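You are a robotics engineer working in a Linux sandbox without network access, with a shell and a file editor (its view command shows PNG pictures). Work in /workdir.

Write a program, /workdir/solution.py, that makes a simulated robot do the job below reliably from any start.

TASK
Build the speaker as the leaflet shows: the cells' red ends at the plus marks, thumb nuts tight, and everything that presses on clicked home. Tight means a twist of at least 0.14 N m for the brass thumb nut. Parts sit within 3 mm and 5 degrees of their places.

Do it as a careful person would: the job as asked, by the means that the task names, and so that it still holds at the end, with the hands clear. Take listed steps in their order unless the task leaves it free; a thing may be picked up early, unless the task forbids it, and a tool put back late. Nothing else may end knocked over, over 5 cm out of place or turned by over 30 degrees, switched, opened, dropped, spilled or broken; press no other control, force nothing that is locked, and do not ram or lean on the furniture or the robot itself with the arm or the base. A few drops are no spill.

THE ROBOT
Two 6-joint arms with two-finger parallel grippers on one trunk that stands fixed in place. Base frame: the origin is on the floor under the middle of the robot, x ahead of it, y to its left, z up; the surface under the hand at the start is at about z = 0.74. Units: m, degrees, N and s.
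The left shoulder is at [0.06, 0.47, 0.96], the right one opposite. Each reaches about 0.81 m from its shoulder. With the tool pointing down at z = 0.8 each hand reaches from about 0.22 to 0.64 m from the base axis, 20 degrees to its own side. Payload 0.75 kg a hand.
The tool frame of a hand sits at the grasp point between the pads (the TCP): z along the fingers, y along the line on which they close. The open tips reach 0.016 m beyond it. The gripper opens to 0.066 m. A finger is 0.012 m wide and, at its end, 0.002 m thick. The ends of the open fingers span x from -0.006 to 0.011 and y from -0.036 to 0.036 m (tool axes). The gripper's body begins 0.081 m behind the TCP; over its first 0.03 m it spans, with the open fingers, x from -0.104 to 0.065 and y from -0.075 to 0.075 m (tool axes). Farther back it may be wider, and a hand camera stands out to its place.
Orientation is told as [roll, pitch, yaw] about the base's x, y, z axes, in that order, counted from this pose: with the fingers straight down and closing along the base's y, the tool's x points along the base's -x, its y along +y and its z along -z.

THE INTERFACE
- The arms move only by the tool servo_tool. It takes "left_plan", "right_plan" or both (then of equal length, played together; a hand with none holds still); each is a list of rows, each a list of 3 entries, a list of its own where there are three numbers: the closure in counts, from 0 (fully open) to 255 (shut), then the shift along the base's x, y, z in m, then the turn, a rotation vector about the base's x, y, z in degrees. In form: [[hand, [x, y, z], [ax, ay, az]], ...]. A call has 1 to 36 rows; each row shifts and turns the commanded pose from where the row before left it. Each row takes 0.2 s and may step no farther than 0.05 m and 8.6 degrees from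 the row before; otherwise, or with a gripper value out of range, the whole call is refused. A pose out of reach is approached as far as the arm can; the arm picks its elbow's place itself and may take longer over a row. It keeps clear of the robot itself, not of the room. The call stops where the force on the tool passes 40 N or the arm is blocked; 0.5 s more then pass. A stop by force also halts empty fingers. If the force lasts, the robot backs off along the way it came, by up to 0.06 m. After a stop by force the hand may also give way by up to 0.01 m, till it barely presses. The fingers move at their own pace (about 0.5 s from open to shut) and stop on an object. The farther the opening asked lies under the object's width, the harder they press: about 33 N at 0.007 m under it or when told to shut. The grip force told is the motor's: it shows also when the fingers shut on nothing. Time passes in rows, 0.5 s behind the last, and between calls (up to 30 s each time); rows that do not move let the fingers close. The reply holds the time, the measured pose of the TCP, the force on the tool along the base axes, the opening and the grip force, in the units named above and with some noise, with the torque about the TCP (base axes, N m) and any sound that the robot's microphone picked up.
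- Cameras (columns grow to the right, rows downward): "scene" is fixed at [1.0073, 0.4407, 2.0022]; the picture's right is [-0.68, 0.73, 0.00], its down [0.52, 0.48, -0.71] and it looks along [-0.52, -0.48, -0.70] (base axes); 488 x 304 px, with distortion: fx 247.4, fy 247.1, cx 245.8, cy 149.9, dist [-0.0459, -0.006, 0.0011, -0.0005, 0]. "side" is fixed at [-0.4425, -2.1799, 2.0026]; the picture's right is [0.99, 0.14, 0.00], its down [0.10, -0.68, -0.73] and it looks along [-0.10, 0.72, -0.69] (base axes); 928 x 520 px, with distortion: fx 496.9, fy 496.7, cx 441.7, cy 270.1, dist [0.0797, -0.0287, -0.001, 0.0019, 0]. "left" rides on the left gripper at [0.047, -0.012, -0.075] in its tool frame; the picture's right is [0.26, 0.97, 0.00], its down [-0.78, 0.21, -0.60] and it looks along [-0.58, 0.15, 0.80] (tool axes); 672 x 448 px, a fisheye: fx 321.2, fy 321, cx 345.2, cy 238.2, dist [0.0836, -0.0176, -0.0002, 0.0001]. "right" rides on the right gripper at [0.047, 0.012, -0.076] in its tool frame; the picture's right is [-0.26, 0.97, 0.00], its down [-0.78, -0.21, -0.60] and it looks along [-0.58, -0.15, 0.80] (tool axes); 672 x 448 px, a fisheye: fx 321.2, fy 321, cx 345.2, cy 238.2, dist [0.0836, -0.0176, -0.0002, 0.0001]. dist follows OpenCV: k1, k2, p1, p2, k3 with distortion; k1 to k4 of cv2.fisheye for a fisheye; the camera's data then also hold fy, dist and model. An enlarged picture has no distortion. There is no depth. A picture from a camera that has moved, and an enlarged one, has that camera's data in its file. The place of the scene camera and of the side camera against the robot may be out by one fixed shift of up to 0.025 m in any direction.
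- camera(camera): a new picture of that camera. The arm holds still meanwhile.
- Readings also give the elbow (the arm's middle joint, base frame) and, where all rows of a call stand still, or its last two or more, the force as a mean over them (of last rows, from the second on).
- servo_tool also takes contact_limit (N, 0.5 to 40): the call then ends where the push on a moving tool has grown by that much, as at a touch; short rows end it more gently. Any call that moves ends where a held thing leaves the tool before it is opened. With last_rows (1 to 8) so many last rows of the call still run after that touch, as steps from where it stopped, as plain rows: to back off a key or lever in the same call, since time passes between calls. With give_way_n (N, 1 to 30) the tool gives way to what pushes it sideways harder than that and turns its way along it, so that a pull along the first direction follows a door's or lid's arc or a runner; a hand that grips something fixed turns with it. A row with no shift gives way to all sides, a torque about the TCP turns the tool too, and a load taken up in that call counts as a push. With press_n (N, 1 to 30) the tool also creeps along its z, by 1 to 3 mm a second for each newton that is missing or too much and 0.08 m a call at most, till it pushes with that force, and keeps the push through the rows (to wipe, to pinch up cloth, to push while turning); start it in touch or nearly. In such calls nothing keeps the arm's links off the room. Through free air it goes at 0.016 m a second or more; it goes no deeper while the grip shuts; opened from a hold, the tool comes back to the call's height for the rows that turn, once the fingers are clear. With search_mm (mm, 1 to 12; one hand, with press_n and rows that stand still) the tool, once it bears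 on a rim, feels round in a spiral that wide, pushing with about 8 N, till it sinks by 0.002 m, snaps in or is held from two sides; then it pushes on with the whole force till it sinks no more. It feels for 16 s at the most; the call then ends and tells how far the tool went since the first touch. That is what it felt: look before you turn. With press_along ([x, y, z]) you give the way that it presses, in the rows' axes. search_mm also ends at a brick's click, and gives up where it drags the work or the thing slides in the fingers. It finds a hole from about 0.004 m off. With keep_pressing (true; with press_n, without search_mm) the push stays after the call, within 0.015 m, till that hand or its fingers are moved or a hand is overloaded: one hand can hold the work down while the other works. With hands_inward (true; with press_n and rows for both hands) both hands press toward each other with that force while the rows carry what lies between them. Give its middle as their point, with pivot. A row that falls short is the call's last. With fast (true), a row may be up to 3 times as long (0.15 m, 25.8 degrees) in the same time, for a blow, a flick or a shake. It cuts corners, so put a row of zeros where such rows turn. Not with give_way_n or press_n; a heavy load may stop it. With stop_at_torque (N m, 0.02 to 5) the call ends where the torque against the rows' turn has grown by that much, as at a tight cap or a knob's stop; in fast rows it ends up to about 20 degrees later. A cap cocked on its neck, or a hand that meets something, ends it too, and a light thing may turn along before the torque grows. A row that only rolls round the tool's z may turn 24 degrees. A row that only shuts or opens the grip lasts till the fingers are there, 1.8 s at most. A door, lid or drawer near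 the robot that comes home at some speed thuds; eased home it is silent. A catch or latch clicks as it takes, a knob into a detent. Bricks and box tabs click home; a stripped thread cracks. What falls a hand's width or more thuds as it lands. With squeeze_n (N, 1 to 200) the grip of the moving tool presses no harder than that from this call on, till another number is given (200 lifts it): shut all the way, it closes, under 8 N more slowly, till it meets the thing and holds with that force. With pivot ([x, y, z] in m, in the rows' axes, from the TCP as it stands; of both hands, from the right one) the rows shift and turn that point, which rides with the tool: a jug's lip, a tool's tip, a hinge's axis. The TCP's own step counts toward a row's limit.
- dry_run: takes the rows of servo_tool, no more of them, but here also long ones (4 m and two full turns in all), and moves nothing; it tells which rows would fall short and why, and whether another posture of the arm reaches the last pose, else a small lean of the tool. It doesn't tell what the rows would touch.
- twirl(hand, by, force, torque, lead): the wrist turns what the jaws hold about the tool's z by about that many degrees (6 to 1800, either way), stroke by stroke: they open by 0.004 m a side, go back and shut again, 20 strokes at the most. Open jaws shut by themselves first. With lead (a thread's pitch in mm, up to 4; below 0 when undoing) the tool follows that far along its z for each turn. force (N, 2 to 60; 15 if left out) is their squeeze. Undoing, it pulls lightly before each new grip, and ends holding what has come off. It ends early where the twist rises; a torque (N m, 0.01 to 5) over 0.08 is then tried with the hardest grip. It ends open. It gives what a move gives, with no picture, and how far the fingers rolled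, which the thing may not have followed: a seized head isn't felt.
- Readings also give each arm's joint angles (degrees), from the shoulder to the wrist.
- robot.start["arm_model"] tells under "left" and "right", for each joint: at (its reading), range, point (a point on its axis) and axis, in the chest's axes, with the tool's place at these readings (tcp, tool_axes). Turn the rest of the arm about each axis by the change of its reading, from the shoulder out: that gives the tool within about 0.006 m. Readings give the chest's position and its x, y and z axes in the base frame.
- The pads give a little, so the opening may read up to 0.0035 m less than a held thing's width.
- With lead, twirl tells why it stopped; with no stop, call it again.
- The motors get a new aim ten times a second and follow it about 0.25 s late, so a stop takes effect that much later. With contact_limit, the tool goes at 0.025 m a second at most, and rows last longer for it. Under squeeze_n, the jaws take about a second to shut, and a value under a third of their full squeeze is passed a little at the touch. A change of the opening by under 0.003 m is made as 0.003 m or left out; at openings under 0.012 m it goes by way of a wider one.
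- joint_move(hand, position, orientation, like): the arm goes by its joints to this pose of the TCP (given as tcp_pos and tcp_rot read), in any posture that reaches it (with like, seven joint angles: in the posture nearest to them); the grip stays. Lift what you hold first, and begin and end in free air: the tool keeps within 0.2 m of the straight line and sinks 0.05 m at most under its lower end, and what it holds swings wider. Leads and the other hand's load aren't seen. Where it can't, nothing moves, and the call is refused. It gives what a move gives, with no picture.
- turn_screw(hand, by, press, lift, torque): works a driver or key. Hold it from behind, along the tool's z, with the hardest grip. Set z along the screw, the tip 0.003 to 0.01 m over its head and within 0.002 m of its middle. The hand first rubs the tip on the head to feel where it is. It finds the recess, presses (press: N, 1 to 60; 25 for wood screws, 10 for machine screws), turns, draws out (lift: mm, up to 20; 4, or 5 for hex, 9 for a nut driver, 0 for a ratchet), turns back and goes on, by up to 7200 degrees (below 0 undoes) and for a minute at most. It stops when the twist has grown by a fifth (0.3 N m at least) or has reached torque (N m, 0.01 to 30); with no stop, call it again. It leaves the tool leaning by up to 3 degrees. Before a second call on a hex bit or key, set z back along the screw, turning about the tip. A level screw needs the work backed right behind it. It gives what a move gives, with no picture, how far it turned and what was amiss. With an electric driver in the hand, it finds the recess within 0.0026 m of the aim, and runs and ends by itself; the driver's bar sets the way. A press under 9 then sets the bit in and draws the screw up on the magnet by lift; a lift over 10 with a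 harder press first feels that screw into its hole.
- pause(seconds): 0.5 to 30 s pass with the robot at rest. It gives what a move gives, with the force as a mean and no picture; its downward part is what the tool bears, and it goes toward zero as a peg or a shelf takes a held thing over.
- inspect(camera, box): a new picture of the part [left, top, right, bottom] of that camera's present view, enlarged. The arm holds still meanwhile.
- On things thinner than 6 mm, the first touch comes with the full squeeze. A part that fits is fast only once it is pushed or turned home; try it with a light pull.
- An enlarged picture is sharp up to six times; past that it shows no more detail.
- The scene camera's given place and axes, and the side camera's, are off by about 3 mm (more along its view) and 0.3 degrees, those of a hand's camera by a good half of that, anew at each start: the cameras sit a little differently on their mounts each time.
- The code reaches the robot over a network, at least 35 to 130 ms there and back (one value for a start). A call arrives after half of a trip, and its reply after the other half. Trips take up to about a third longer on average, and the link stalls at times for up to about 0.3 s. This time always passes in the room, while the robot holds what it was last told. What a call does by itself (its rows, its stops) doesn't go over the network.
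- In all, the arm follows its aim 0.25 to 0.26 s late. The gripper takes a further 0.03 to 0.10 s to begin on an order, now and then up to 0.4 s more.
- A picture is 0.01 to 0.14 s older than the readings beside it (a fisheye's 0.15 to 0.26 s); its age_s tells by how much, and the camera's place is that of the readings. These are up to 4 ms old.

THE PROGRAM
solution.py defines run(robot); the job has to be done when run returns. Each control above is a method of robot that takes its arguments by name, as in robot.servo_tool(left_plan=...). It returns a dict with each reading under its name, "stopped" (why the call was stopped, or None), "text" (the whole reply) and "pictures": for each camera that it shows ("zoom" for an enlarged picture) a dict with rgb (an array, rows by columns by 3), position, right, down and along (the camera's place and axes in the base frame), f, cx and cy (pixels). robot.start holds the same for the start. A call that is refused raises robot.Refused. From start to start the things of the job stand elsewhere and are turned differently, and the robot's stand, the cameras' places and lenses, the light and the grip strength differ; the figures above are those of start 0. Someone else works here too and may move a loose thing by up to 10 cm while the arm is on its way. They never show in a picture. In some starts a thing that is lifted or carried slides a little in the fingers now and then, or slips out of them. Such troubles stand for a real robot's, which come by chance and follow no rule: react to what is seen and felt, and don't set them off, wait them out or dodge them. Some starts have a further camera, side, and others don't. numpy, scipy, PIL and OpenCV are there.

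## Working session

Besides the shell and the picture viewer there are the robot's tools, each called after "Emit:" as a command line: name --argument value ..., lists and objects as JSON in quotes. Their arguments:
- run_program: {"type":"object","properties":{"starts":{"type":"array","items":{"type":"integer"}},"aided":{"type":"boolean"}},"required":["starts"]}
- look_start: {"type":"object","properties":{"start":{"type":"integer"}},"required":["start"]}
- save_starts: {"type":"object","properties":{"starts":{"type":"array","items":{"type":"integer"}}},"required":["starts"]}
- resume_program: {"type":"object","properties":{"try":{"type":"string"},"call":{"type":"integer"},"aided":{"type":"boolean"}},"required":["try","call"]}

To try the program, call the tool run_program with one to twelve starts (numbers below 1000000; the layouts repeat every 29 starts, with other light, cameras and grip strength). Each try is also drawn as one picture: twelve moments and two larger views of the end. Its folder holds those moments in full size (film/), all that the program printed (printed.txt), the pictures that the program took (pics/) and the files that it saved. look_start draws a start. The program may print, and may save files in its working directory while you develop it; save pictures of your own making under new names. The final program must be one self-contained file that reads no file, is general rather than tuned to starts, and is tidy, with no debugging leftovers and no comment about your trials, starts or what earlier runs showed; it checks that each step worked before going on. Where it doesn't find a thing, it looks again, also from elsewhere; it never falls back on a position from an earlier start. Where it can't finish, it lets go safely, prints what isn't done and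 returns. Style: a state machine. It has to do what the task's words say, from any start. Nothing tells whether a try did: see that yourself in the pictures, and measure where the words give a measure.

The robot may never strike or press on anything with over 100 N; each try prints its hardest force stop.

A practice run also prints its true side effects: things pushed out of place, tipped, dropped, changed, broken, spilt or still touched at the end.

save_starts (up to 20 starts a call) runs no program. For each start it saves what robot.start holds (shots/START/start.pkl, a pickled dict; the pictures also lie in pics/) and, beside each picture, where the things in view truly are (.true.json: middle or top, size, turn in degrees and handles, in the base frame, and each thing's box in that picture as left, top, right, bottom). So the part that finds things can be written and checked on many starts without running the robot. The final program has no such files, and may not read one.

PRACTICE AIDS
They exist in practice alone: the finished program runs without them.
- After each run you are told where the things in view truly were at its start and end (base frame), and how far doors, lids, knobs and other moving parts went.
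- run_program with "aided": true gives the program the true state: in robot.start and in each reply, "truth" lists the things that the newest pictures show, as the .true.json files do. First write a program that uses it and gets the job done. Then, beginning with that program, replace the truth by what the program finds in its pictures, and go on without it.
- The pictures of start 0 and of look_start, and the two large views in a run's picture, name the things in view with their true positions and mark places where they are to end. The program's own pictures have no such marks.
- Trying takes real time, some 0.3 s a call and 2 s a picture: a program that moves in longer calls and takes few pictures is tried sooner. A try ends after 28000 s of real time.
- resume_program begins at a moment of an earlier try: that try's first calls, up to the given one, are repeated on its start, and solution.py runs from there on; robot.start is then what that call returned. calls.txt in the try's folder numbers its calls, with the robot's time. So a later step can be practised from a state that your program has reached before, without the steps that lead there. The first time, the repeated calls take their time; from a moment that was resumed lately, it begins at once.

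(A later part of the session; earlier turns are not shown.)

```bash
cd /workdir; cat src/e_eye.py src/f_plan.py
```

```text
# ---------------------------------------------------------------- looking

def leeway(tilt, yaw, across, up):
    """Standard deviations, from degrees and mm."""
    return np.array([tilt * DEG, tilt * DEG, yaw * DEG, across * MM, across * MM, up * MM])


def covariance(shape, pose, spread, axes=np.eye(3)):
    """The spread, given along some axes, with no freedom to spin for a round shape."""
    to_world = np.kron(np.eye(2), axes)
    matrix = to_world @ np.diag(np.square(spread)) @ to_world.T
    if shape.round_about is not None:
        axis = np.r_[pose[:3, shape.round_about], 0, 0, 0]
        matrix = np.linalg.inv(np.linalg.inv(matrix) + 1e8 * np.outer(axis, axis))
    return matrix


def around(point, half_x, half_y, half_z=0.0):
    return box_corners((-half_x, -half_y, -half_z), (half_x, half_y, half_z)) + point


def pinpoint(view, shape, guess, spread, others=(), good=0.8):
    """Fits a shape near a guess; where the fit is poor, it tries the likely places round about."""
    prior = covariance(shape, guess, spread)
    best = view.fit(shape, guess, prior, min(spread[3], 4 * MM), others)
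    if best.score < good:
        extent = 2.5 * spread[3]
        pitch = max(extent / 12, 0.6 * MM)
        count = 0 if shape.round_about == 2 else min(int(2.5 * spread[2] * shape.size[0] / (3 * pitch)), 6)
        turns = np.linspace(-2.5, 2.5, 2 * count + 1) * spread[2] * min(count, 1)
        for start in view.seek(shape, guess, (extent, extent), turns, pitch, 4, others):
            best = max(best, view.fit(shape, guess, prior, 2.5 * pitch, others, start), key=lambda seen: seen.score)
    if 0.3 < best.score < good:
        best = max(best, view.fit(shape, guess, prior, 3 * MM, others, best.pose), key=lambda seen: seen.score)
    return best


class Eye:
    """An arm's camera. It learns its own mount and the arm's joint errors from what it sees."""

    def __init__(self, arm):
        self.arm = arm
        picture = arm.robot.start["pictures"][arm.side]
        self.lens = np.array([[picture["f"], 0, picture["cx"]], [0, picture["fy"], picture["cy"]], [0, 0, 1]])
        self.distortion = np.array(picture["dist"], float)
        self.size = np.array(picture["rgb"].shape[1::-1])
        self.given_mount = inverse(arm.forward(arm.joints)[0]) @ camera_pose(picture)
        self.mount = self.given_mount.copy()
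        self.mount_turn = np.zeros(3)
        self.landmarks = []

    def look(self, points, covers=()):
        """An enlarged picture that takes in these points."""
        arm = self.arm
        local = carry(inverse(arm.pose @ self.mount), points)
        rays = local[:, :2] / np.maximum(local[:, 2:], 0.01)
        rays = np.clip(rays, (-1.25, -1.05), (1.25, 0.7))
        middle, half = (rays.max(0) + rays.min(0)) / 2, np.maximum(np.ptp(rays, axis=0) / 2, 0.16)
        sides = middle + half * np.array([(-1, 0), (1, 0), (0, -1), (0, 1)])
        pixels = cv2.fisheye.distortPoints(sides[None], self.lens, self.distortion)[0]
        low = np.clip(pixels.min(0), 0, self.size - 60)
        high = np.clip(pixels.max(0), low + 50, self.size)
        picture = arm.robot.inspect(camera=arm.side, box=[int(v) for v in (*low, *high)])["pictures"]["zoom"]
        arm.joints = arm.solve(camera_pose(picture) @ inverse(self.given_mount), arm.joints)
        return View(picture, arm.pose @ self.mount, [(fingers_shape(arm.opening), arm.pose), *covers])

    def lookout(self, target, distance, swing=0.0, lean=0.0):
        """A pose from which the camera has the target at about this distance, clear of the fingers."""
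        arm, target = self.arm, np.asarray(target, float)
        poses = []
        for extra in np.array([0, 5, -5, 10, -10, 15, 20, -20, 25, 30, 35, 40]) * DEG:
            for share in (1.0, 0.5, 0.0):
                pose = tool_pose((0, 0, 0), arm.bearing(target) + share * swing, lean + extra)
                sight = pose[:3, :3] @ turn((0, -9 * DEG, 0)) @ UP
                pose[:3, 3] = target - distance * sight - pose[:3, :3] @ self.mount[:3, 3]
                pose[2, 3] = max(pose[2, 3], TRAVEL_Z - 0.02)
                poses.append(pose)
        strain = arm.strain(np.array(poses))
        return poses[int(np.argmin(np.maximum(strain, 0.5)))]

    def learn_mount(self):
        """Finds the camera's true place on the hand from the open fingers."""
        shape = fingers_shape(self.arm.opening)
        view = self.look(carry(self.arm.pose, shape.corners))
        view.covers, tool = [], self.arm.pose
        shape.blocks = []
        seen = view.fit(shape, tool, leeway(0.02, 0.02, 2.5, 2.5), 4 * MM)
        if seen.agreement > 0.6:
            self.mount[:3, 3] -= (inverse(tool) @ seen.pose)[:3, 3]
        return seen.agreement > 0.6

    def note(self, name, seen, level, round_shape=False):
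        """Keeps the sighting of a level thing that stands still at a known height, to calibrate by."""
        noise = np.hypot(seen.spread, leeway(0.2, 0.15, 0.6, 0.6))
        noise[2] = np.inf if round_shape else noise[2]
        self.landmarks.append((name, self.arm.joints, inverse(self.arm.pose @ self.mount) @ seen.pose, level, noise))

    def calibrate(self):
        """Fits the joint errors and the mount's turn to all landmarks; gives where these now are."""
        arm = self.arm
        names = list(dict.fromkeys(mark[0] for mark in self.landmarks))
        unturned = frame(turn(-self.mount_turn) @ self.mount[:3, :3], self.mount[:3, 3])
        expected = np.r_[np.full(6, 2.0), np.full(3, 3.0), np.full(3, 0.25)] * DEG

        def sightings(values):
            mount = nudge(unturned, np.r_[values[9:], 0, 0, 0])
            return [arm.forward(joints + arm.amiss(joints, values[:9]))[0] @ mount @ local for _, joints, local, _, _ in self.landmarks]

        def places(poses):
            found = {}
            for name in names:
                own = [(pose, mark[3]) for pose, mark in zip(poses, self.landmarks) if mark[0] == name]
                yaw = np.angle(sum(np.exp(1j * yaw_of(pose)) for pose, _ in own))
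                found[name] = frame(about_z(yaw), (*np.mean([pose[:2, 3] for pose, _ in own], axis=0), own[0][1]))
            return found

        def residuals(values):
            poses = sightings(values)
            found = places(poses)
            misfits = np.concatenate([gap(pose, found[mark[0]]) / mark[4] for pose, mark in zip(poses, self.landmarks)])
            return np.r_[misfits / (1 + (misfits / 3) ** 2) ** 0.25, values / expected]

        values = least_squares(residuals, np.r_[arm.errors, self.mount_turn], x_scale=DEG, max_nfev=8).x
        arm.errors, self.mount_turn = values[:9], values[9:]
        self.mount = nudge(unturned, np.r_[self.mount_turn, 0, 0, 0])
        return places(sightings(values))


# ---------------------------------------------------------------- planning

LEANS = np.array([0, 6, 12, 17, 22, 27, -8]) * DEG
HOVER = 0.045
FINGER_POINTS = np.array([(x, y, z) for z, xs, ys in ((16.4, (-1.8, 3.5, 8.7), (0.8,)), (8, (-5, 10.5), (0.5, 5)), (0, (-8, 2, 12), (8.5,)),
                                                      (-10, (-12, 1, 14), (13,)), (-30, (-20, 18), (22,)))
                          for x in xs for y in ys]) * MM
BODY_POINTS = np.array([(x, y, z) for x, z in ((72, -62), (40, -55), (-104, -81)) for y in (-35, 0, 35)]) * MM


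def hand_points(opening):
    finger = FINGER_POINTS + (0, opening / 2, 0)
    return np.r_[finger, finger * (1, -1, 1), BODY_POINTS]


def clearance(poses, opening, obstacles):
    """For each tool pose, about how far the hand stays from the obstacles (shape, pose), up to 0.01 m."""
    points = np.einsum("nij,kj->nki", poses[:, :3, :3], hand_points(opening)) + poses[:, None, :3, 3]
    room = np.full(points.shape[:2], 0.01)
    for shape, pose in obstacles:
        local = carry(inverse(pose), points)
        near = (np.abs(local - shape.middle) < shape.size / 2 + 0.01).all(-1)
        for planes in shape.blocks if near.any() else ():
            room[near] = np.minimum(room[near], (local[near] @ planes[:, :3].T + planes[:, 3]).max(1))
    return room.min(1)


def grip_pose(spot, heading, lean, pad_x=3 * MM):
    """The tool pose with the pads over the spot and the lowest fingertip at its height."""
    pose = tool_pose((0, 0, 0), heading, lean)
    pad, tips = carry(pose, (pad_x, 0, 11 * MM)), carry(pose, [(-1.8 * MM, 0, 16.4 * MM), (8.7 * MM, 0, 16.4 * MM)])
    pose[:3, 3] = spot - (pad[0], pad[1], tips[:, 2].min())
    return pose


def jaw_width(part):
    return min(part.width + 0.012, OPEN_WIDTH)


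def best_spin(arm, part, place, grip, obstacles, opening):
    """The cost of the best way to have the part at this place with this grip, and the part's pose for it."""
    spins = np.arange(0, 360 if part.round else 1, 10) * DEG
    poses = np.array([place @ frame(about_z(spin)) for spin in spins])
    tools = poses @ grip
    strain = np.maximum(arm.strain(tools), arm.strain(shift(z=part.entry + 0.03) @ tools))
    twist = np.abs(wrap(heading_of(tools) - arm.bearing(tools[:, :3, 3])))
    cost = np.where(strain < 1, strain ** 2 + 0.15 * twist, np.inf)
    if np.isfinite(cost).any():
        cost += 1.5 * np.maximum(1 - clearance(tools, opening, obstacles) / (4 * MM), 0) ** 2
    best = int(np.argmin(cost))
    return cost[best], poses[best]


def plan_grip(arm, part, source, target, loose, built, leans=LEANS):
    """The best grip that suits both places: (cost, tool pose in the part's frame, the part's pose as picked)."""
    best = (np.inf, None, None)
    for heading in part.headings:
        for lean in leans:
            grip = grip_pose(part.spot, heading, lean, 0.0 if part is NUT else 3 * MM)
            cost, picked = best_spin(arm, part, source, grip, loose, jaw_width(part))
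            if np.isfinite(cost):
                cost += best_spin(arm, part, target, grip, built, part.width + 0.006)[0] + 0.6 * (lean / (20 * DEG)) ** 2
            if cost < best[0]:
                best = (cost, grip, picked)
    return best


def footprint(shape, pose, count=13):
    low, high = shape.corners.min(0), shape.corners.max(0)
    if shape.round_about == 2:
        return carry(pose, ring_points(high[0], 0, 8))
    corners = np.array([(low[0], low[1], 0), (high[0], low[1], 0), (high[0], high[1], 0), (low[0], high[1], 0)])
    return carry(pose, np.vstack([np.linspace(a, b, count) for a, b in zip(corners, np.roll(corners, -1, axis=0))]))


def flat_distance(shape, poses, points):
    """How far the nearest of the points lies outside the shape's outline from above, for each pose."""
    local = np.einsum("nki,nij->nkj", points - poses[:, None, :3, 3], poses[:, :3, :3])[..., :2]
    if shape.round_about == 2:
        return np.linalg.norm(local, axis=-1).min(1) - shape.size[0] / 2
    beyond = np.abs(local) - shape.size[:2] / 2
    return (np.linalg.norm(np.maximum(beyond, 0), axis=-1) + np.minimum(beyond.max(-1), 0)).min(1)


def flat_poses(xs, ys, yaws, z=TABLE_Z):
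    return np.array([frame(about_z(yaw), (x, y, z)) for x, y, yaw in zip(xs, ys, yaws)])


def shell_trouble(poses, left, right, table_edge):
    """By how much (m) the worst of the later steps would be out of easy reach, for each pose of the shell."""
    def beyond(arm, x, y, allowance):
        place = poses[:, :2, :2] @ (x * MM, y * MM) + poses[:, :2, 3]
        return np.linalg.norm(place - arm.shoulder[:2], axis=1) - (arm.upper_arm + arm.forearm - 0.035) - allowance

    terms = [beyond(left, 0, y, 0.055) for y in (-18, 18)] + [beyond(left, -110, 0, 0.0), beyond(right, -24, 0, 0.06)]
    terms += [np.minimum(beyond(left, x, y, 0.0), beyond(right, x, y, 0.0)) for x, y in STUD_PLACES]
    nearest = np.min([poses[:, 0, :2] @ np.multiply(place, MM) + poses[:, 0, 3] for place in STUD_PLACES], axis=0)
    return np.max(terms, axis=0) + 10 * np.maximum(max(table_edge + 0.016, 0.24) - nearest, 0)


def shell_grips():
    """Ways to take the shell by a wall, and how good each is."""
    walls = [((x, y * 53.6), heading) for x in (0, -45, 45, -85, 85) for y in (-1, 1) for heading in (0, 180)]
    walls += [((x * 128.6, 0), heading) for x in (-1, 1) for heading in (90, 270)]
    grips = [(grip_pose(np.array([*spot, WALL_TOP - 15]) * MM, heading * DEG, lean * DEG), abs(spot[0]) / 400 + lean / 60)
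             for spot, heading in walls for lean in (0, 12, 24)]
    return np.array([grip for grip, _ in grips]), np.array([cost for _, cost in grips])


def plan_drag(arms, start, goal, obstacles, table_edge):
    """The first stretch of the best way to slide the shell to the goal: (arm, grip, the shell's poses on the way)."""
    spots = flat_poses(*np.array(np.meshgrid(table_edge + np.arange(0.1, 0.25, 0.01), goal[1, 3] + np.arange(-0.1, 0.1, 0.005), 0.0)).reshape(3, -1))
    room = np.linalg.norm(spots[:, None, :2, 3] - obstacles[:, :2], axis=2).min(1) - np.hypot(0.13, 0.055)
    worth = np.minimum(room, 0.015) - 0.05 * np.linalg.norm((spots - goal)[:, :2, 3], axis=1)
    hub = spots[np.argmax(worth), :2, 3]
    first, least = np.r_[start[:2, 3], yaw_of(start)], wrap(yaw_of(goal) - yaw_of(start))
    grips, grip_costs = shell_grips()
    best = (np.inf, None)
    for swing in (least, least - np.sign(least) * 2 * np.pi):
        last = np.r_[goal[:2, 3], first[2] + swing]
        for corners in ([first, last], [first, np.r_[hub, first[2]], np.r_[hub, last[2]], last],
                        [first, np.r_[first[0], hub[1], first[2]], np.r_[hub, first[2]], np.r_[hub, last[2]], last]):
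            path = [first]
            for a, b in zip(corners, corners[1:]):
                path += list(np.linspace(a, b, int(np.linalg.norm((b - a) * (1, 1, 0.14)) / 0.012) + 2)[1:])
            poses = flat_poses(*np.array(path).T)
            room = flat_distance(SHELL, poses, obstacles)
            cost = 300 * max(0.0, min(0.006, room[0], room[-1]) - room.min()) + 0.01 * len(poses)
            tools = poses[:, None] @ grips
            strain = np.array([arm.strain(tools) for arm in arms])
            usable = np.array([arm.strain(shift(z=0.035) @ tools) for arm in arms]) < 1
            usable &= strain < 0.9
            stretch, at = None, 0
            for _ in range(4):
                lengths = np.cumprod(usable[:, at:], axis=1).sum(1)
                k, g = np.unravel_index(np.argmax(lengths - grip_costs - strain[:, at:].mean(1).clip(0, 1) / 2), lengths.shape)
                if lengths[k, g] < 2:
                    break
                stretch = stretch or (arms[k], grips[g], poses[:lengths[k, g]])
                at, cost = at + lengths[k, g] - 1, cost + 1
                if at == len(poses) - 1:
                    break
            cost += 0.3 * (len(poses) - 1 - at)
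            if stretch and cost < best[0]:
                best = (cost, stretch)
    return best[1]
```

```bash
cd /workdir; cat dev/run_collect.py; cat dev/kitp.py | head -60; head -60 summ.txt | cut -c1-260; ls runs | tail -5; ls runs/016_start19; ls pics start0/pics shots | head -60
```

```text
import pickle
def run(robot):
    st=robot.start; A={s:Arm(robot,s,st) for s in('left','right')}; log=[]; T={}
    def note(r):
        for t in r.get('truth',[]) if not isinstance(r.get('truth'),dict) else r['truth']['things']:
            if 'centre' in t and not any(np.allclose(t['centre'],u['centre'],atol=.004) for u in T.setdefault(t['name'],[])): T[t['name']].append(t)
    note(st)
    def shot(a,tag,pts,local=False):
        pts=np.array(pts,float); Q=carry(inverse(a.mount if local else a.pose@a.mount),pts); p=a.snap(Q)
        log.append(dict(tag=tag,side=a.side,q=a.joints.copy(),opening=a.opening,pic=p))
    def cube(c,h): return np.array(c)+np.array([[i,j,k] for i in(-1,1) for j in(-1,1) for k in(-1,1)])*h
    def view(a,target,dist,lean,dh=0,off=20):
        h=a.bearing(np.array(target))+dh*DEG
        for _ in range(20):
            P=tool_pose((0,0,0),h,lean*DEG); los=P[:3,:3]@np.array([-np.sin((37-off)*DEG),0,np.cos((37-off)*DEG)])
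            P[:3,3]=target-dist*los-P[:3,:3]@a.mount[:3,3]
            if a.spare_reach(P)>.015: break
            lean+=2
        else: return
        a.move(P,rests=4)
        if a.reply['stopped']: print(a.reply['stopped'])
    home={s:tool_pose((.36,.42*k,.98),0) for s,k in(('left',1),('right',-1))}
    for s,a in A.items(): a.move(home[s],rests=4)
    for s,a in A.items():
        for w in(.066,.02,0,.066):
            a.set_opening(w); a.play([],3); shot(a,'finger',cube((0,0,.005),(.012,max(w/2+.012,.02),.015)),True)
            if w in(.066,0): log.append(dict(tag='fish',side=s,q=a.joints.copy(),opening=a.opening,pic=robot.camera(camera=s)['pictures'][s]))
    for s,a in A.items():
        for y in(.15,.35):
            a.move(tool_pose((.42,y*(1 if s=='left' else -1),1.0),0,0*DEG),rests=4); r=robot.camera(camera=s); note(r)
            log.append(dict(tag='fish',side=s,q=a.joints.copy(),opening=a.opening,pic=r['pictures'][s]))
        a.move(home[s])
    def box(t):
        return carry(frame(about_z(t['yaw']*DEG),t['centre']),cube((0,0,0),np.array(t['size'])/2+.015))
    for s,a in A.items():
        for n in('speaker shell','speaker front panel')[:2 if s=='left' else 1]:
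            t=T[n][0]
            for dist,lean,dh in((.33,0,0),(.26,20,0),(.22,0,40),(.22,0,-40),(.20,-10,0),(.20,25,20),(.3,10,60)):
                view(a,np.array(t['centre']),dist,lean,dh); shot(a,n,box(t))
        for n in (('amplifier board','lithium cell','brass thumb nut') if s=='left' else ('speaker driver','round grille','tweeter','volume knob','green button cap','white button cap')):
            if n not in T: print('no',n); continue
            t=T[n][0]; big=n=='amplifier board'
            for dist,lean,dh in(((.17,0,0),(.17,10,70),(.17,10,-70),(.16,30,0)) if big else ((.15,0,0),(.15,35,0))):
                view(a,np.array(t['centre']),dist,lean,dh,15); shot(a,n,box(t))
        a.move(home[s])
    pickle.dump(({k:v for k,v in st.items() if k!='truth'},T,log),open('log.pkl','wb'))
import sys,pickle,signal; sys.path.insert(0,'/workdir'); signal.alarm(500)
from solution import *
from plot import grid
np.set_printoptions(precision=2,suppress=True,linewidth=200)
def turned(name,profile,rings,count=32):
    r=max(p[0] for p in profile); s=Shape(name,(-r,-r,0),(r,r,profile[-1][1])); s.lathe(profile,count=count)
    for rr,z in rings: s.circle(0,0,z,rr,count//2)
    top=[p for p in profile if p[0]>.8*r][-1]; t=Shape('',(0,0,0),(1,1,1)); t.circle(0,0,top[1],top[0],24); s.top_lines+=t.lines
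    return s
def hand(g,w):
    s=Shape('fingers',(-10,-40,-10),(12,40,17))
    for k in(-1,1):
        f=lambda x,y,z:(x,k*(w*500+y),z)
        s.block([f(g['a'],0,g['z']),f(g['b'],0,g['z']),f(g['a'],1.5,g['z']),f(g['b'],1.5,g['z']),f(19,0,-32),f(19,23.5,-32),f(-21,0,-32),f(-21,23.5,-32)])
        s.block([f(x,y,z) for x in(-30,25) for y in(0,33) for z in(-62,-40)])
        s.mark(stroke(f(g['a'],0,g['z']),f(g['b'],0,g['z']),8)); s.mark(stroke(f(g['b'],g['i0'],g['z']),f(g['b2'],g['i1'],-10),12)); s.mark(stroke(f(g['a'],g['o0'],g['z']),f(g['a2'],g['o1'],-10),12))
    return s
GH=dict(a=8.7,b=-1.6,z=16.8,i0=0.2,i1=3.3,b2=-12,o0=1.2,o1=13,a2=14.1)
def shell(g):
    s=Shape('shell',(-130,-55,0),(130,55,58)); H=g['H'];W=g['W']
    s.block(box_corners((-130,-55,0),(130,55,g['F'])))
    s.rectangle(0,0,H,130,55,8); s.rectangle(0,0,0,130,55,8,False)
    for k in(-1,1):
        s.box(k*(130-W/2),0,W/2,55,0,H); s.box(0,k*(55-W/2),130,W/2,0,H)
        s.mark(stroke((k*(130-W),-30,H),(k*(130-W),30,H),4),False); s.mark(stroke((-100,k*(55-W),H),(100,k*(55-W),H),10),False)
        a,b=g['ma'],g['mb'];x,y=k*g['px'],k*g['py']
        s.outline(np.array([(a,-b),(a,b),(b,b),(b,a),(-b,a),(-b,b),(-a,b),(-a,-b),(-b,-b),(-b,-a),(b,-a),(b,-b)])+[x,y],g['F']+.2)
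        s.rectangle(-x,y,g['F']+.2,a,b); s.box(0,y,g['bx'],g['by'],3,g['BH'],7)
        for t in(-1,1):
            for cy in('cy1','cy2'): s.box(t*g['cx'],k*g[cy],g['ca'],g['cb'],3,g['CH'],6)
            s.box(t*g['kx'],y,g['ka'],g['kb'],3,g['KH'],4)
            s.lathe([(g['qr'],4,0),(g['qr'],g['QH'],1)],t*g['qx'],k*g['qy'],8)
            s.lathe([(g['or_'],4,0),(g['or_'],g['OH'],1)],t*117,k*41,10); s.lathe([(g['sr'],g['OH'],1),(g['sr'],g['S1'],1),(g['tr'],g['ST'],1)],t*117,k*41,12)
            s.mark(stroke((t*130,k*55,0),(t*130,k*55,H),5),False)
        s.lathe([(g['pr2'],g['QH'],0),(g['pr2'],g['P1'],0),(g['pr'],g['PH'],1)],k*g['qx'],g['qy'],8)
    s.colour('red',[(k*54.3+dx,k*17.6+dy,4.5) for k in(-1,1) for dx,dy in((0,0),(3,0),(-3,0))]); s.colour('dark',[(x,y,44) for x in(-120,-60,0,60,120) for y in(-49,49)]+[(x,0,44) for x in(-122,-90,90,122)])
    return s
GS=dict(H=44,W=2.8,F=4,ma=6.7,mb=1.64,px=54.3,py=17.6,BH=7.5,bx=25,by=5,cx=21.1,cy1=28.8,cy2=6.4,CH=17.2,ca=3,cb=1.5,kx=34.7,KH=21.5,ka=.95,kb=5,qx=42,qy=22,QH=28.9,qr=3.8,OH=44,or_=7.5,sr=2.9,S1=57,ST=59.5,tr=1.8,PH=37,P1=33.5,pr=.8,pr2=2.1)
def panel(g):
    s=Shape('panel',(-130,-55,0),(130,55,4)); s.box(0,0,130,55,0,4,8); s.rectangle(0,0,0,130,55,16,False)
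    for k in(-1,1):
        for t in(-1,1): s.circle(k*117,t*41,4,3.6,10)
        s.circle(k*114,0,4,8,14); s.circle(k*68,0,4,23.5,28)
    for x in(-24,0,24): s.circle(x,-20,4,6.2,10); s.mark(stroke((x-8,-37.85,4),(x+8,-37.85,4),4)); s.mark(stroke((x-8,-31.25,4),(x+8,-31.25,4),4))
    s.circle(0,16,4,6.2,10)
    s.colour('green',[(-24+d,-34.5,4.2) for d in(-5,0,5)]); s.colour('orange',[(24+d,-34.5,4.2) for d in(-5,0,5)]); s.colour('grey',[(x,y,4.2) for x in(-100,100) for y in(-42,42)]+[(0,42,4.2)])
    return s
def board(g):
    T=g['T']; s=Shape('board',(-48,-30,0),(48,30,27)); s.box(0,0,48,30,0,T,5); s.rectangle(0,0,0,48,30,10,False)
    for k in(-1,1): s.circle(k*42,22,T,g['hr'],10)
    for x in(-24,0,24): s.lathe([(g['r1'],T,1),(g['r1'],g['h1'],1),(g['r2'],g['h1'],1),(g['r2'],g['h2'],1),(g['r3'],g['h3'],1)],x,-20,10)
    s.box(0,16,g['pw'],g['pw'],T,g['ph'],4); s.rectangle(0,16,T,g['pw'],g['pw'],5,False)
    s.lathe([(g['k1'],g['ph'],1),(g['k1'],g['j1'],1),(g['k2'],g['j1'],1),(g['k2'],g['j2'],1),(g['k3'],g['j3'],1)],0,16,10)
    for y in(g['cy1'],g['cy2']): s.lathe([(g['cr'],T,0),(g['cr'],g['ch'],1)],g['cx'],y,10)
    s.box(g['ix'],g['iy'],g['iw'],g['iw'],T,g['ih'],4)
    s.colour('green',[(x,y,2) for x,y in((-42,-12),(-42,10),(-25,22),(25,24),(42,8),(42,-22),(-12,-4),(12,-4))]); s.colour('blue',[(x,16+y,14.2) for x in(-6,6) for y in(-6,6)])
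    return s
GB=dict(T=1.8,hr=2.7,r1=4,h1=20.5,r2=2.2,h2=24.5,r3=1.3,h3=27,pw=8,ph=13.8,k1=4,j1=20.5,k2=2.2,j2=24.5,k3=1.3,j3=27,cx=29,cy1=-2,cy2=10,cr=3.5,ch=11,ix=-29,iy=1,iw=7,ih=4.3)
def cell(g):
    s=Shape('cell',(-32.5,-9,-9),(32.5,9,9)); s.lathe([(g['r'],-g['l'],1),(g['r'],g['b'],1),(g['r'],g['l'],1)],count=28,rotation=turn((0,np.pi/2,0))); return s
start 0 4 scene [1.0073 0.4407 2.0022] (304, 488, 3) 247.4 L [0.4009, 0.5861, 0.9309] R [0.323, -0.3618, 1.0336] [0.0001, 0.0, 0.96] [0.06, 0.47, 0.0] 321.2
    0 amplifier board [0.421, 0.341, 0.765] [0.096, 0.06, 0.027] 20.0 0 [0.752, 0.779]
    0 brass thumb nut [0.425, 0.12, 0.75] [0.022, 0.022, 0.013] 82.0 0 [0.744, 0.757]
    0 brass thumb nut [0.433, 0.178, 0.75] [0.022, 0.022, 0.013] 82.0 0 [0.744, 0.757]
    0 brass thumb nut [0.441, 0.235, 0.75] [0.022, 0.022, 0.013] 82.0 0 [0.744, 0.757]
    0 brass thumb nut [0.449, 0.293, 0.75] [0.022, 0.022, 0.013] 82.0 0 [0.744, 0.757]
    0 lithium cell [0.489, 0.131, 0.753] [0.065, 0.018, 0.018] -98.0 0 [0.744, 0.762]
    0 lithium cell [0.537, 0.124, 0.753] [0.065, 0.018, 0.018] -98.0 0 [0.744, 0.762]
    0 round grille [0.552, -0.475, 0.752] [0.06, 0.058, 0.016] 88.0 0 [0.744, 0.76]
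    0 round grille [0.556, -0.355, 0.752] [0.06, 0.058, 0.016] 88.0 0 [0.744, 0.76]
    0 speaker driver [0.637, -0.478, 0.763] [0.052, 0.052, 0.039] -92.0 0 [0.744, 0.783]
    0 speaker driver [0.641, -0.358, 0.763] [0.052, 0.052, 0.039] -92.0 0 [0.744, 0.783]
    0 speaker front panel [0.623, 0.181, 0.76] [0.26, 0.11, 0.004] -98.0 0 [0.758, 0.762]
    0 speaker shell [0.507, -0.133, 0.77] [0.26, 0.11, 0.06] 150.0 0 [0.74, 0.8]
    0 tweeter [0.468, -0.361, 0.755] [0.021, 0.021, 0.022] 117.0 0 [0.744, 0.765]
    0 tweeter [0.485, -0.483, 0.755] [0.021, 0.021, 0.022] 88.0 0 [0.744, 0.765]
    0 volume knob [0.487, -0.413, 0.753] [0.023, 0.023, 0.018] 88.0 0 [0.744, 0.762]
start 1 4 scene [ 0.7295 -1.4841  2.2434] (304, 488, 3) 256.9 L [0.3478, 0.0557, 1.0099] R [0.3797, -0.3162, 1.0024] [0.0, 0.0, 0.96] [0.06, 0.47, 0.0] 321.2
    1 amplifier board [0.43, 0.38, 0.77] [0.096, 0.06, 0.027] -130.0 0 [0.757, 0.784]
    1 brass thumb nut [0.408, 0.243, 0.75] [0.022, 0.022, 0.013] 85.0 0 [0.744, 0.757]
    1 brass thumb nut [0.413, 0.301, 0.75] [0.022, 0.022, 0.013] 85.0 0 [0.744, 0.757]
    1 brass thumb nut [0.423, 0.417, 0.75] [0.022, 0.022, 0.013] 85.0 0 [0.744, 0.757]
    1 green button cap [0.425, -0.37, 0.751] [0.015, 0.015, 0.014] 93.0 0 [0.744, 0.758]
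    1 lithium cell [0.472, 0.257, 0.753] [0.065, 0.018, 0.018] -95.0 0 [0.744, 0.762]
    1 lithium cell [0.519, 0.253, 0.753] [0.065, 0.018, 0.018] -95.0 0 [0.744, 0.762]
    1 round grille [0.539, -0.249, 0.752] [0.06, 0.058, 0.016] 93.0 0 [0.744, 0.76]
    1 round grille [0.545, -0.369, 0.752] [0.06, 0.058, 0.016] 93.0 0 [0.744, 0.76]
    1 speaker driver [0.624, -0.245, 0.763] [0.052, 0.052, 0.039] -87.0 0 [0.744, 0.783]
    1 speaker driver [0.63, -0.365, 0.763] [0.052, 0.052, 0.039] -87.0 0 [0.744, 0.783]
    1 speaker front panel [0.603, 0.314, 0.76] [0.26, 0.11, 0.004] -95.0 0 [0.758, 0.762]
    1 speaker shell [0.516, -0.007, 0.77] [0.26, 0.11, 0.06] -175.0 0 [0.74, 0.8]
    1 tweeter [0.431, -0.224, 0.755] [0.021, 0.021, 0.022] -82.0 0 [0.744, 0.765]
    1 tweeter [0.479, -0.383, 0.755] [0.021, 0.021, 0.022] 93.0 0 [0.744, 0.765]
    1 volume knob [0.475, -0.313, 0.753] [0.023, 0.023, 0.018] 93.0 0 [0.744, 0.762]
start 2 4 scene [0.8335 0.5535 1.8375] (304, 488, 3) 234.9 L [0.4996, 0.469, 0.9839] R [0.3075, -0.406, 0.991] [-0.0001, 0.0001, 0.9601] [0.06, 0.47, 0.0] 321.2
    2 amplifier board [0.31, 0.345, 0.768] [0.096, 0.06, 0.027] 3.0 5 [0.751, 0.785]
    2 green button cap [0.273, -0.474, 0.751] [0.015, 0.015, 0.014] 88.0 0 [0.744, 0.758]
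    2 lithium cell [0.325, 0.16, 0.753] [0.065, 0.018, 0.018] -89.0 0 [0.744, 0.762]
    2 lithium cell [0.373, 0.16, 0.753] [0.065, 0.018, 0.018] -89.0 0 [0.744, 0.762]
    2 orange button cap [0.274, -0.419, 0.751] [0.015, 0.015, 0.014] 88.0 0 [0.744, 0.758]
    2 pink towel [0.56, 0.531, 0.757] [[0.489, 0.617, 0.744], [0.503, 0.39, 0.743], [0.693, 0.463, 0.745], [0.545, 0.638, 0.743]] 0.801 [[0.584, 0.545, 0.743], [0.489, 0.617, 0.744], [0.503, 0.39, 0.743], [0.693, 0.463, 0.745]] 0.43
    2 round grille [0.392, -0.483, 0.752] [0.06, 0.058, 0.016] 88.0 0 [0.744, 0.76]
    2 round grille [0.396, -0.363, 0.752] [0.06, 0.058, 0.016] 88.0 0 [0.744, 0.76]
    2 speaker driver [0.477, -0.485, 0.763] [0.052, 0.052, 0.039] -92.0 0 [0.744, 0.783]
    2 speaker driver [0.481, -0.365, 0.763] [0.052, 0.052, 0.039] -92.0 0 [0.744, 0.783]
    2 speaker front panel [0.45, 0.229, 0.76] [0.26, 0.11, 0.004] -89.0 0 [0.758, 0.762]
    2 speaker shell [0.371, -0.114, 0.77] [0.26, 0.11, 0.06] 89.0 0 [0.74, 0.8]
    2 tweeter [0.293, -0.317, 0.755] [0.021, 0.021, 0.022] -60.0 0 [0.744, 0.765]
    2 tweeter [0.325, -0.491, 0.755] [0.021, 0.021, 0.022] 88.0 0 [0.744, 0.765]
    2 volume knob [0.327, -0.421, 0.753] [0.023, 0.023, 0.018] 88.0 0 [0.744, 0.762]
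    2 white button cap [0.326, -0.384, 0.751] [0.015, 0.015, 0.014] 147.0 0 [0.744, 0.758]
start 3 4 scene [ 0.5944 -1.9637  1.8294] (304, 488, 3) 248.7 L [0.3355, 0.1079, 0.9982] R [0.3941, -0.2245, 0.9939] [0.0001, -0.0, 0.9601] [0.06, 0.47, 0.0] 321.2
    3 amplifier board [0.43, 0.394, 0.766] [0.096, 0.06, 0.027] -81.0 18 [0.744, 0.788]
    3 brass thumb nut [0.369, 0.229, 0.75] [0.022, 0.022, 0.013] 88.0 0 [0.744, 0.757]
    3 brass thumb nut [0.371, 0.287, 0.75] [0.022, 0.022, 0.013] 88.0 0 [0.744, 0.757]
    3 brass thumb nut [0.373, 0.345, 0.75] [0.022, 0.022, 0.013] 88.0 0 [0.744, 0.757]
    3 brass thumb nut [0.376, 0.403, 0.75] [0.022, 0.022, 0.013] 88.0 0 [0.744, 0.757]
    3 lithium cell [0.431, 0.246, 0.753] [0.065, 0.018, 0.018] -92.0 0 [0.744, 0.762]
    3 lithium cell [0.479, 0.244, 0.753] [0.065, 0.018, 0.018] -92.0 0 [0.744, 0.762]
    3 round grille [0.493, -0.385, 0.752] [0.06, 0.058, 0.016] 86.0 0 [0.744, 0.76]
014_start19
014_start7
015_start2
016_start19
016_start7
calls.txt
film
film.png
log.pkl
pics
printed.txt
solution.py
pics:

shots:
0
1
10
11
12
13
14
15
16
17
18
19
2
20
21
22
23
24
25
26
27
28
3
4
5
6
7
8
9

start0/pics:
000_left.json
000_left.png
000_right.json
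000_right.png
000_scene.json
000_scene.png
000_side.json
000_side.png
```

View /workdir/start0/pics/000_scene.png

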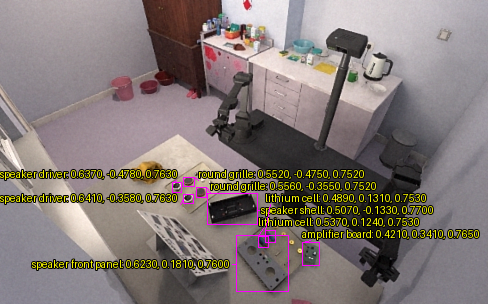

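View /workdir/runs/016_start19/film.png

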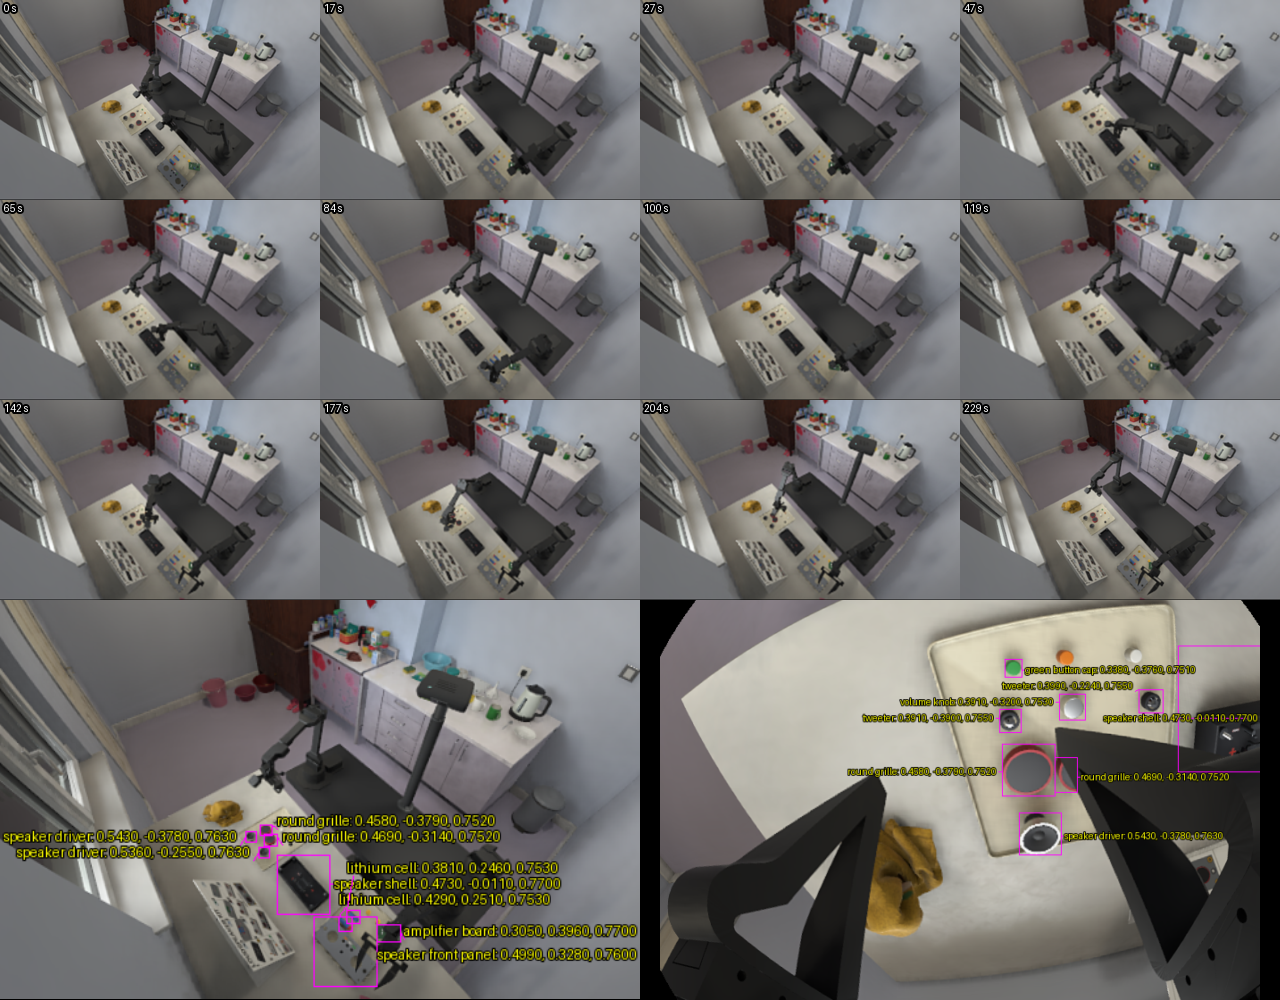

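```bash
cd /workdir; head -c 1500 runs/016_start19/calls.txt; echo; cat runs/016_start19/printed.txt | head -20; cat dev/show.py dev/plot.py; sed -n 60,100p dev/kitp.py; python3 - <<'E'
import pickle
st,T,log=pickle.load(open('runs/016_start19/log.pkl','rb'))
print(st.keys()); print(st['text'][:1500]); 
for k,v in T.items(): print(k,v[0])
print([(l['tag'],l['side']) for l in log])
E
```

```text
1 3.8 s servo_tool
2 6.5 s servo_tool
3 7.7 s servo_tool
4 8.8 s servo_tool
5 8.9 s inspect
6 8.9 s camera
7 10.5 s servo_tool
8 11.7 s servo_tool
9 11.7 s inspect
10 13.1 s servo_tool
11 14.2 s servo_tool
12 14.2 s inspect
13 14.3 s camera
14 15.9 s servo_tool
15 17.0 s servo_tool
16 17.1 s inspect
17 17.1 s camera
18 18.3 s servo_tool
19 19.4 s servo_tool
20 19.5 s inspect
21 19.5 s camera
22 20.9 s servo_tool
23 22.1 s servo_tool
24 22.1 s inspect
25 23.5 s servo_tool
26 24.6 s servo_tool
27 24.6 s inspect
28 24.7 s camera
29 26.3 s servo_tool
30 27.4 s servo_tool
31 27.5 s inspect
32 27.5 s camera
33 30.9 s servo_tool
34 30.9 s camera
35 33.7 s servo_tool
36 33.7 s camera
37 35.3 s servo_tool
38 38.7 s servo_tool
39 38.8 s camera
40 41.5 s servo_tool
41 41.6 s camera
42 43.1 s servo_tool
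43 47.1 s servo_tool
44 47.1 s inspect
45 49.9 s servo_tool
46 49.9 s inspect
47 53.5 s servo_tool
48 53.6 s inspect
49 58.9 s servo_tool
50 59.0 s inspect
51 62.4 s servo_tool
52 62.4 s inspect
53 65.2 s servo_tool
54 65.2 s inspect
55 68.6 s servo_tool
56 68.6 s inspect
57 72.6 s servo_tool
58 72.6 s inspect
59 75.6 s servo_tool
60 75.6 s inspect
61 79.2 s servo_tool
62 79.2 s inspect
63 84.4 s servo_tool
64 84.5 s inspect
65 87.8 s servo_tool
66 87.9 s inspect
67 91.5 s servo_tool
68 91.5 s inspect
69 95.1 s servo_tool
70 95.1 s inspect
71 99.7 s servo_tool
72 99.7 s inspect
73 104.9 s servo_tool
74 105.0 s inspect
75 112.8 s servo_tool
76 114.3 s servo_tool
77 114.6 s inspect
78 119.2
no white button cap
import sys,pickle,cv2,numpy as np
from plot import grid
st,T,log=pickle.load(open(sys.argv[1]+'/log.pkl','rb')); idx=eval(sys.argv[2]); size=int(sys.argv[3]); ims=[]
for i in idx:
    im=log[i]['pic']['rgb'][:,:,::-1]; k=size/im.shape[1]; im=cv2.resize(im,None,fx=k,fy=k,interpolation=cv2.INTER_AREA); cv2.putText(im,f"{i} {log[i]['tag'][:12]}",(3,14),0,.5,(0,255,255)); ims.append(im)
grid(ims,int(sys.argv[4]))
if len(sys.argv)>5: print([(i,l['side'][0],l['tag'][-6:]) for i,l in enumerate(log)])
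import numpy as np,cv2
COL=[(0,0,220),(0,150,0),(220,0,0),(0,150,200),(200,0,200),(150,150,0),(0,0,0)]
def plot(series,title='',w=420,h=260,dots=True,lines=True):
    im=np.full((h,w,3),255,np.uint8); X=np.concatenate([np.asarray(s[0],float) for s in series]);Y=np.concatenate([np.asarray(s[1],float) for s in series])
    x0,x1,y0,y1=X.min(),X.max()+1e-9,Y.min(),Y.max()+1e-9
    f=lambda x,y:(int(40+(x-x0)/(x1-x0)*(w-50)),int(h-20-(y-y0)/(y1-y0)*(h-40)))
    for t in np.linspace(0,1,5):
        y=y0+t*(y1-y0);x=x0+t*(x1-x0);cv2.line(im,f(x0,y),f(x1,y),(225,)*3);cv2.line(im,f(x,y0),f(x,y1),(225,)*3)
        cv2.putText(im,'%.3g'%y,(0,f(x0,y)[1]+4),0,.35,(0,0,0));cv2.putText(im,'%.3g'%x,(f(x,y0)[0]-15,h-5),0,.35,(0,0,0))
    for s,c in zip(series,COL*3):
        p=[f(a,b) for a,b in zip(s[0],s[1])]
        if lines: cv2.polylines(im,[np.array(p)],False,c,1,cv2.LINE_AA)
        if dots:
            for a in p: cv2.circle(im,a,2,c,-1)
    cv2.putText(im,title,(45,13),0,.45,(0,0,0));return im
def grid(ims,cols,out='/tmp/a.png'):
    ims=list(ims);h=max(i.shape[0] for i in ims);w=max(i.shape[1] for i in ims);M=np.zeros((-(-len(ims)//cols)*h,cols*w,3),np.uint8)
    for k,i in enumerate(ims): M[k//cols*h:k//cols*h+i.shape[0],k%cols*w:k%cols*w+i.shape[1]]=i
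    cv2.imwrite(out,M)
    s=Shape('cell',(-32.5,-9,-9),(32.5,9,9)); s.lathe([(g['r'],-g['l'],1),(g['r'],g['b'],1),(g['r'],g['l'],1)],count=28,rotation=turn((0,np.pi/2,0))); return s
SMALL={
'thumb nut':(lambda g:turned('nut',[(g['r'],0,1),(g['r'],g['h'],1)],[(g['i'],g['h'])]),dict(r=10.8,h=13,i=3.3),['h','i']),
'driver':(lambda g:turned('driver',[(g['m'],0,1),(g['m'],g['mh'],1),(g['c0'],g['mh'],1),(g['c1'],g['ch'],1),(g['c1'],g['fh'],1),(26,g['fh'],1),(26,g['h'],1)],[(g['i'],g['h'])],40),dict(m=13,mh=10,c0=15,c1=23,ch=23,fh=27,h=39,i=22.5),['m','mh','c0','c1','ch','fh','i']),
'grille':(lambda g:turned('grille',[(g['r'],0,1),(g['r'],g['h'],1)],[(g['i'],g['ih'])],48),dict(r=29.6,h=16,i=26.5,ih=16),['h','i','ih']),
'tweeter':(lambda g:turned('tweeter',[(g['p'],0,1),(g['p'],g['ph'],0),(10.5,g['ph'],1),(10.5,g['h']-1,0),(9.7,g['h'],0)],[(g['i'],g['h'])]),dict(p=7.3,ph=8,h=19,i=7),['p','ph','h','i']),
'knob':(lambda g:turned('knob',[(11.5,0,1),(11.5,g['h']-g['c'],1),(g['t'],g['h'],1)],[]),dict(h=18,c=1,t=10.7),['c','t','h']),
'cap':(lambda g:turned('cap',[(7.5,0,1),(7.5,g['h']-g['c'],0),(g['t'],g['h'],1)],[]),dict(h=14,c=1.2,t=6.7),['c','t','h'])}
def draw(v,shape,pose,others=(),crop=True,size=336):
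    e,_=v.edges_of(shape,pose,others); im=(255*(v.rgb[:,:,::-1]/255)**.7).astype(np.uint8)
    if len(e):
        fin=max(2,.45*MM/v.pixel_size(carry(pose,shape.middle))); off,st,_=v.probe(pose,e,1.5*fin)
        for u,o,k in zip(v.project(carry(pose,e[:,:3])),off,st): cv2.circle(im,tuple(np.round(u*16).astype(int)),24,(0,255,0) if k>.3 and abs(o)<.7*fin else (0,0,255),-1,cv2.LINE_AA,4)
    if crop:
        u=v.project(carry(pose,shape.corners)); c=np.clip((u.max(0)+u.min(0))/2,0,671); h=int(np.clip(np.ptp(u,axis=0).max()/2+5,40,336)); c=np.clip(c,h,672-h).astype(int); im=im[c[1]-h:c[1]+h,c[0]-h:c[0]+h]
    return cv2.resize(im,(size,size),interpolation=cv2.INTER_AREA)
def tune(make,g,items,free,leeway,iters=8,span=(5,2.5),selfhide=True):
    g=dict(g); g0=dict(g)
    for it,sp in enumerate(np.geomspace(*span,iters)):
        H=np.eye(len(free))*2.;b=2.*np.array([g0[k]-g[k] for k in free],float);keep=[]; S=make(g); Ss=[make({**g,k:g[k]+1e-3}) for k in free]
        for item in items:
            v,pose=item[:2]
            if len(item)>2: S=make(g,item[2]); Ss=[make({**g,k:g[k]+1e-3},item[2]) for k in free]
            eye=carry(inverse(pose),v.camera[:3,3]); E=S.edges(eye); ok=(~S.hides(eye,E[:,:3])|(not selfhide))&v.shows(carry(pose,E[:,:3])); off,st,J=v.probe(pose,E[ok],sp)
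            Jg=[]
            for s2 in Ss:
                E2=s2.edges(eye); Jg.append(((E2[ok,:3]-E[ok,:3])@pose[:3,:3].T*J[:,3:]).sum(1)/1e-3 if len(E2)==len(E) else 0*off)
            Jg=np.array(Jg).T; w=st/(1+(off/(sp/2.5))**2)**2; A=J.T@(J*w[:,None])+np.diag(1/np.square(leeway)); B=J.T@(Jg*w[:,None]);Ai=np.linalg.inv(A);a=J.T@(w*off)
            H+=Jg.T@(Jg*w[:,None])-B.T@Ai@B; b+=Jg.T@(w*off)-B.T@Ai@a; keep.append((Ai,B,a,np.mean(st*(abs(off)<1.4))))
        d=np.linalg.solve(H,b)
        for k,x in zip(free,d): g[k]+=x
        for item,(Ai,B,a,_) in zip(items,keep): item[1]=nudge(item[1],Ai@(a-B@d))
    print('inl %.2f'%np.mean([k[3] for k in keep]),{k:round(float(g[k]),2) for k in g}); return g
def rough():
    s=Shape('shell',(-130,-55,0),(130,55,58)); s.block(box_corners((-130,-55,0),(130,55,44))); s.rectangle(0,0,44,130,55,6); s.rectangle(0,0,0,130,55,6,False)
    for k in(-1,1):
        for t in(-1,1): s.mark(stroke((t*130,k*55,0),(t*130,k*55,44),8),False)
    return s
dict_keys(['stopped', 'text', 'time', 'left_tcp_pos', 'left_tcp_rot', 'left_force', 'left_torque', 'left_opening', 'left_grasp_force', 'left_joint angles', 'left_elbow', 'right_tcp_pos', 'right_tcp_rot', 'right_force', 'right_torque', 'right_opening', 'right_grasp_force', 'right_joint angles', 'right_elbow', 'chest position', 'chest axes', 'pictures', 'arm_model'])
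time: 0.0
left_tcp_pos: [0.3427, 0.0806, 1.0411]
left_tcp_rot: [0.7, 0.7, -0.1]
left_force: [0.0, 0.5, -0.4]
left_torque: [-0.06, -0.02, 0.0]
left_opening: 0.066
left_grasp_force: 0.0
left_joint angles: [54.0, 26.6, 0.0, 55.9, 0.2, 98.5, 53.8]
left_elbow: [0.1699, 0.318, 1.2018]
right_tcp_pos: [0.3294, -0.2572, 1.0717]
right_tcp_rot: [-0.5, 0.6, 0.1]
right_force: [0.1, -0.5, 0.3]
right_torque: [0.01, 0.0, 0.02]
right_opening: 0.066
right_grasp_force: 0.1
right_joint angles: [38.3, -2.5, 0.0, 90.8, 0.0, 92.6, 38.2]
right_elbow: [0.0971, -0.4412, 1.2621]
chest position: [0.0001, -0.0, 0.9601]
chest axes: [[1.0, 0.0004, 0.0], [-0.0004, 1.0, 0.0], [0.0, 0.0, 1.0]]
speaker shell {'name': 'speaker shell', 'centre': [0.473, -0.011, 0.77], 'size': [0.26, 0.11, 0.06], 'yaw': -86.0, 'tilt': 0, 'foot_top_z': [0.74, 0.8]}
amplifier board {'name': 'amplifier board', 'centre': [0.305, 0.396, 0.77], 'size': [0.096, 0.06, 0.027], 'yaw': -48.0, 'tilt': 0, 'foot_top_z': [0.757, 0.784]}
speaker front panel {'name': 'speaker front panel', 'centre': [0.499, 0.328, 0.76], 'size': [0.26, 0.11, 0.004], 'yaw': -84.0, 'tilt': 0, 'foot_top_z': [0.758, 0.762]}
speaker driver {'name': 'speaker driver', 'centre': [0.542, -0.258, 0.763], 'size': [0.052, 0.052, 0.039], 'yaw': -89.0, 'tilt': 0, 'foot_top_z': [0.744, 0.783]}
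lithium cell {'name': 'lithium cell', 'centre': [0.429, 0.251, 0.753], 'size': [0.065, 0.018, 0.018], 'yaw': -84.0, 'tilt': 0, 'foot_top_z': [0.744, 0.762]}
brass thumb nut {'name': 'brass thumb nut', 'centre': [0.309, 0.336, 0.75], 'size': [0.022, 0.022, 0.013], 'yaw': 96.0, 'tilt': 0, 'foot_top_z': [0.744, 0.757]}
round grille {'name': 'round grille', 'centre': [0.457, -0.259, 0.752], 'size': [0.06, 0.058, 0.016], 'yaw': 91.0, 'tilt': 0, 'foot_top_z': [0.744, 0.76]}
tweeter {'name': 'tweeter', 'centre': [0.399, -0.224, 0.755], 'size': [0.021, 0.021, 0.022], 'yaw': 97.0, 'tilt': 0, 'foot_top_z': [0.744, 0.765]}
volume knob {'name': 'volume knob', 'centre': [0.391, -0.32, 0.753], 'size': [0.023, 0.023, 0.018], 'yaw': 91.0, 'tilt': 0, 'foot_top_z': [0.744, 0.762]}
green button cap {'name': 'green button cap', 'centre': [0.338, -0.376, 0.751], 'size': [0.015, 0.015, 0.014], 'yaw': 91.0, 'tilt': 0, 'foot_top_z': [0.744, 0.758]}
[('finger', 'left'), ('fish', 'left'), ('finger', 'left'), ('finger', 'left'), ('fish', 'left'), ('finger', 'left'), ('fish', 'left'), ('finger', 'right'), ('fish', 'right'), ('finger', 'right'), ('finger', 'right'), ('fish', 'right'), ('finger', 'right'), ('fish', 'right'), ('fish', 'left'), ('fish', 'left'), ('fish', 'right'), ('fish', 'right'), ('speaker shell', 'left'), ('speaker shell', 'left'), ('speaker shell', 'left'), ('speaker shell', 'left'), ('speaker shell', 'left'), ('speaker shell', 'left'), ('speaker shell', 'left'), ('speaker front panel', 'left'), ('speaker front panel', 'left'), ('speaker front panel', 'left'), ('speaker front panel', 'left'), ('speaker front panel', 'left'), ('speaker front panel', 'left'), ('speaker front panel', 'left'), ('amplifier board', 'left'), ('amplifier board', 'left'), ('amplifier board', 'left'), ('amplifier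 board', 'left'), ('lithium cell', 'left'), ('lithium cell', 'left'), ('brass thumb nut', 'left'), ('brass thumb nut', 'left'), ('speaker shell', 'right'), ('speaker shell', 'right'), ('speaker shell', 'right'), ('speaker shell', 'right'), ('speaker shell', 'right'), ('speaker shell', 'right'), ('speaker shell', 'right'), ('speaker driver', 'right'), ('speaker driver', 'right'), ('round grille', 'right'), ('round grille', 'right'), ('tweeter', 'right'), ('tweeter', 'right'), ('volume knob', 'right'), ('volume knob', 'right'), ('green button cap', 'right'), ('green button cap', 'right')]
```

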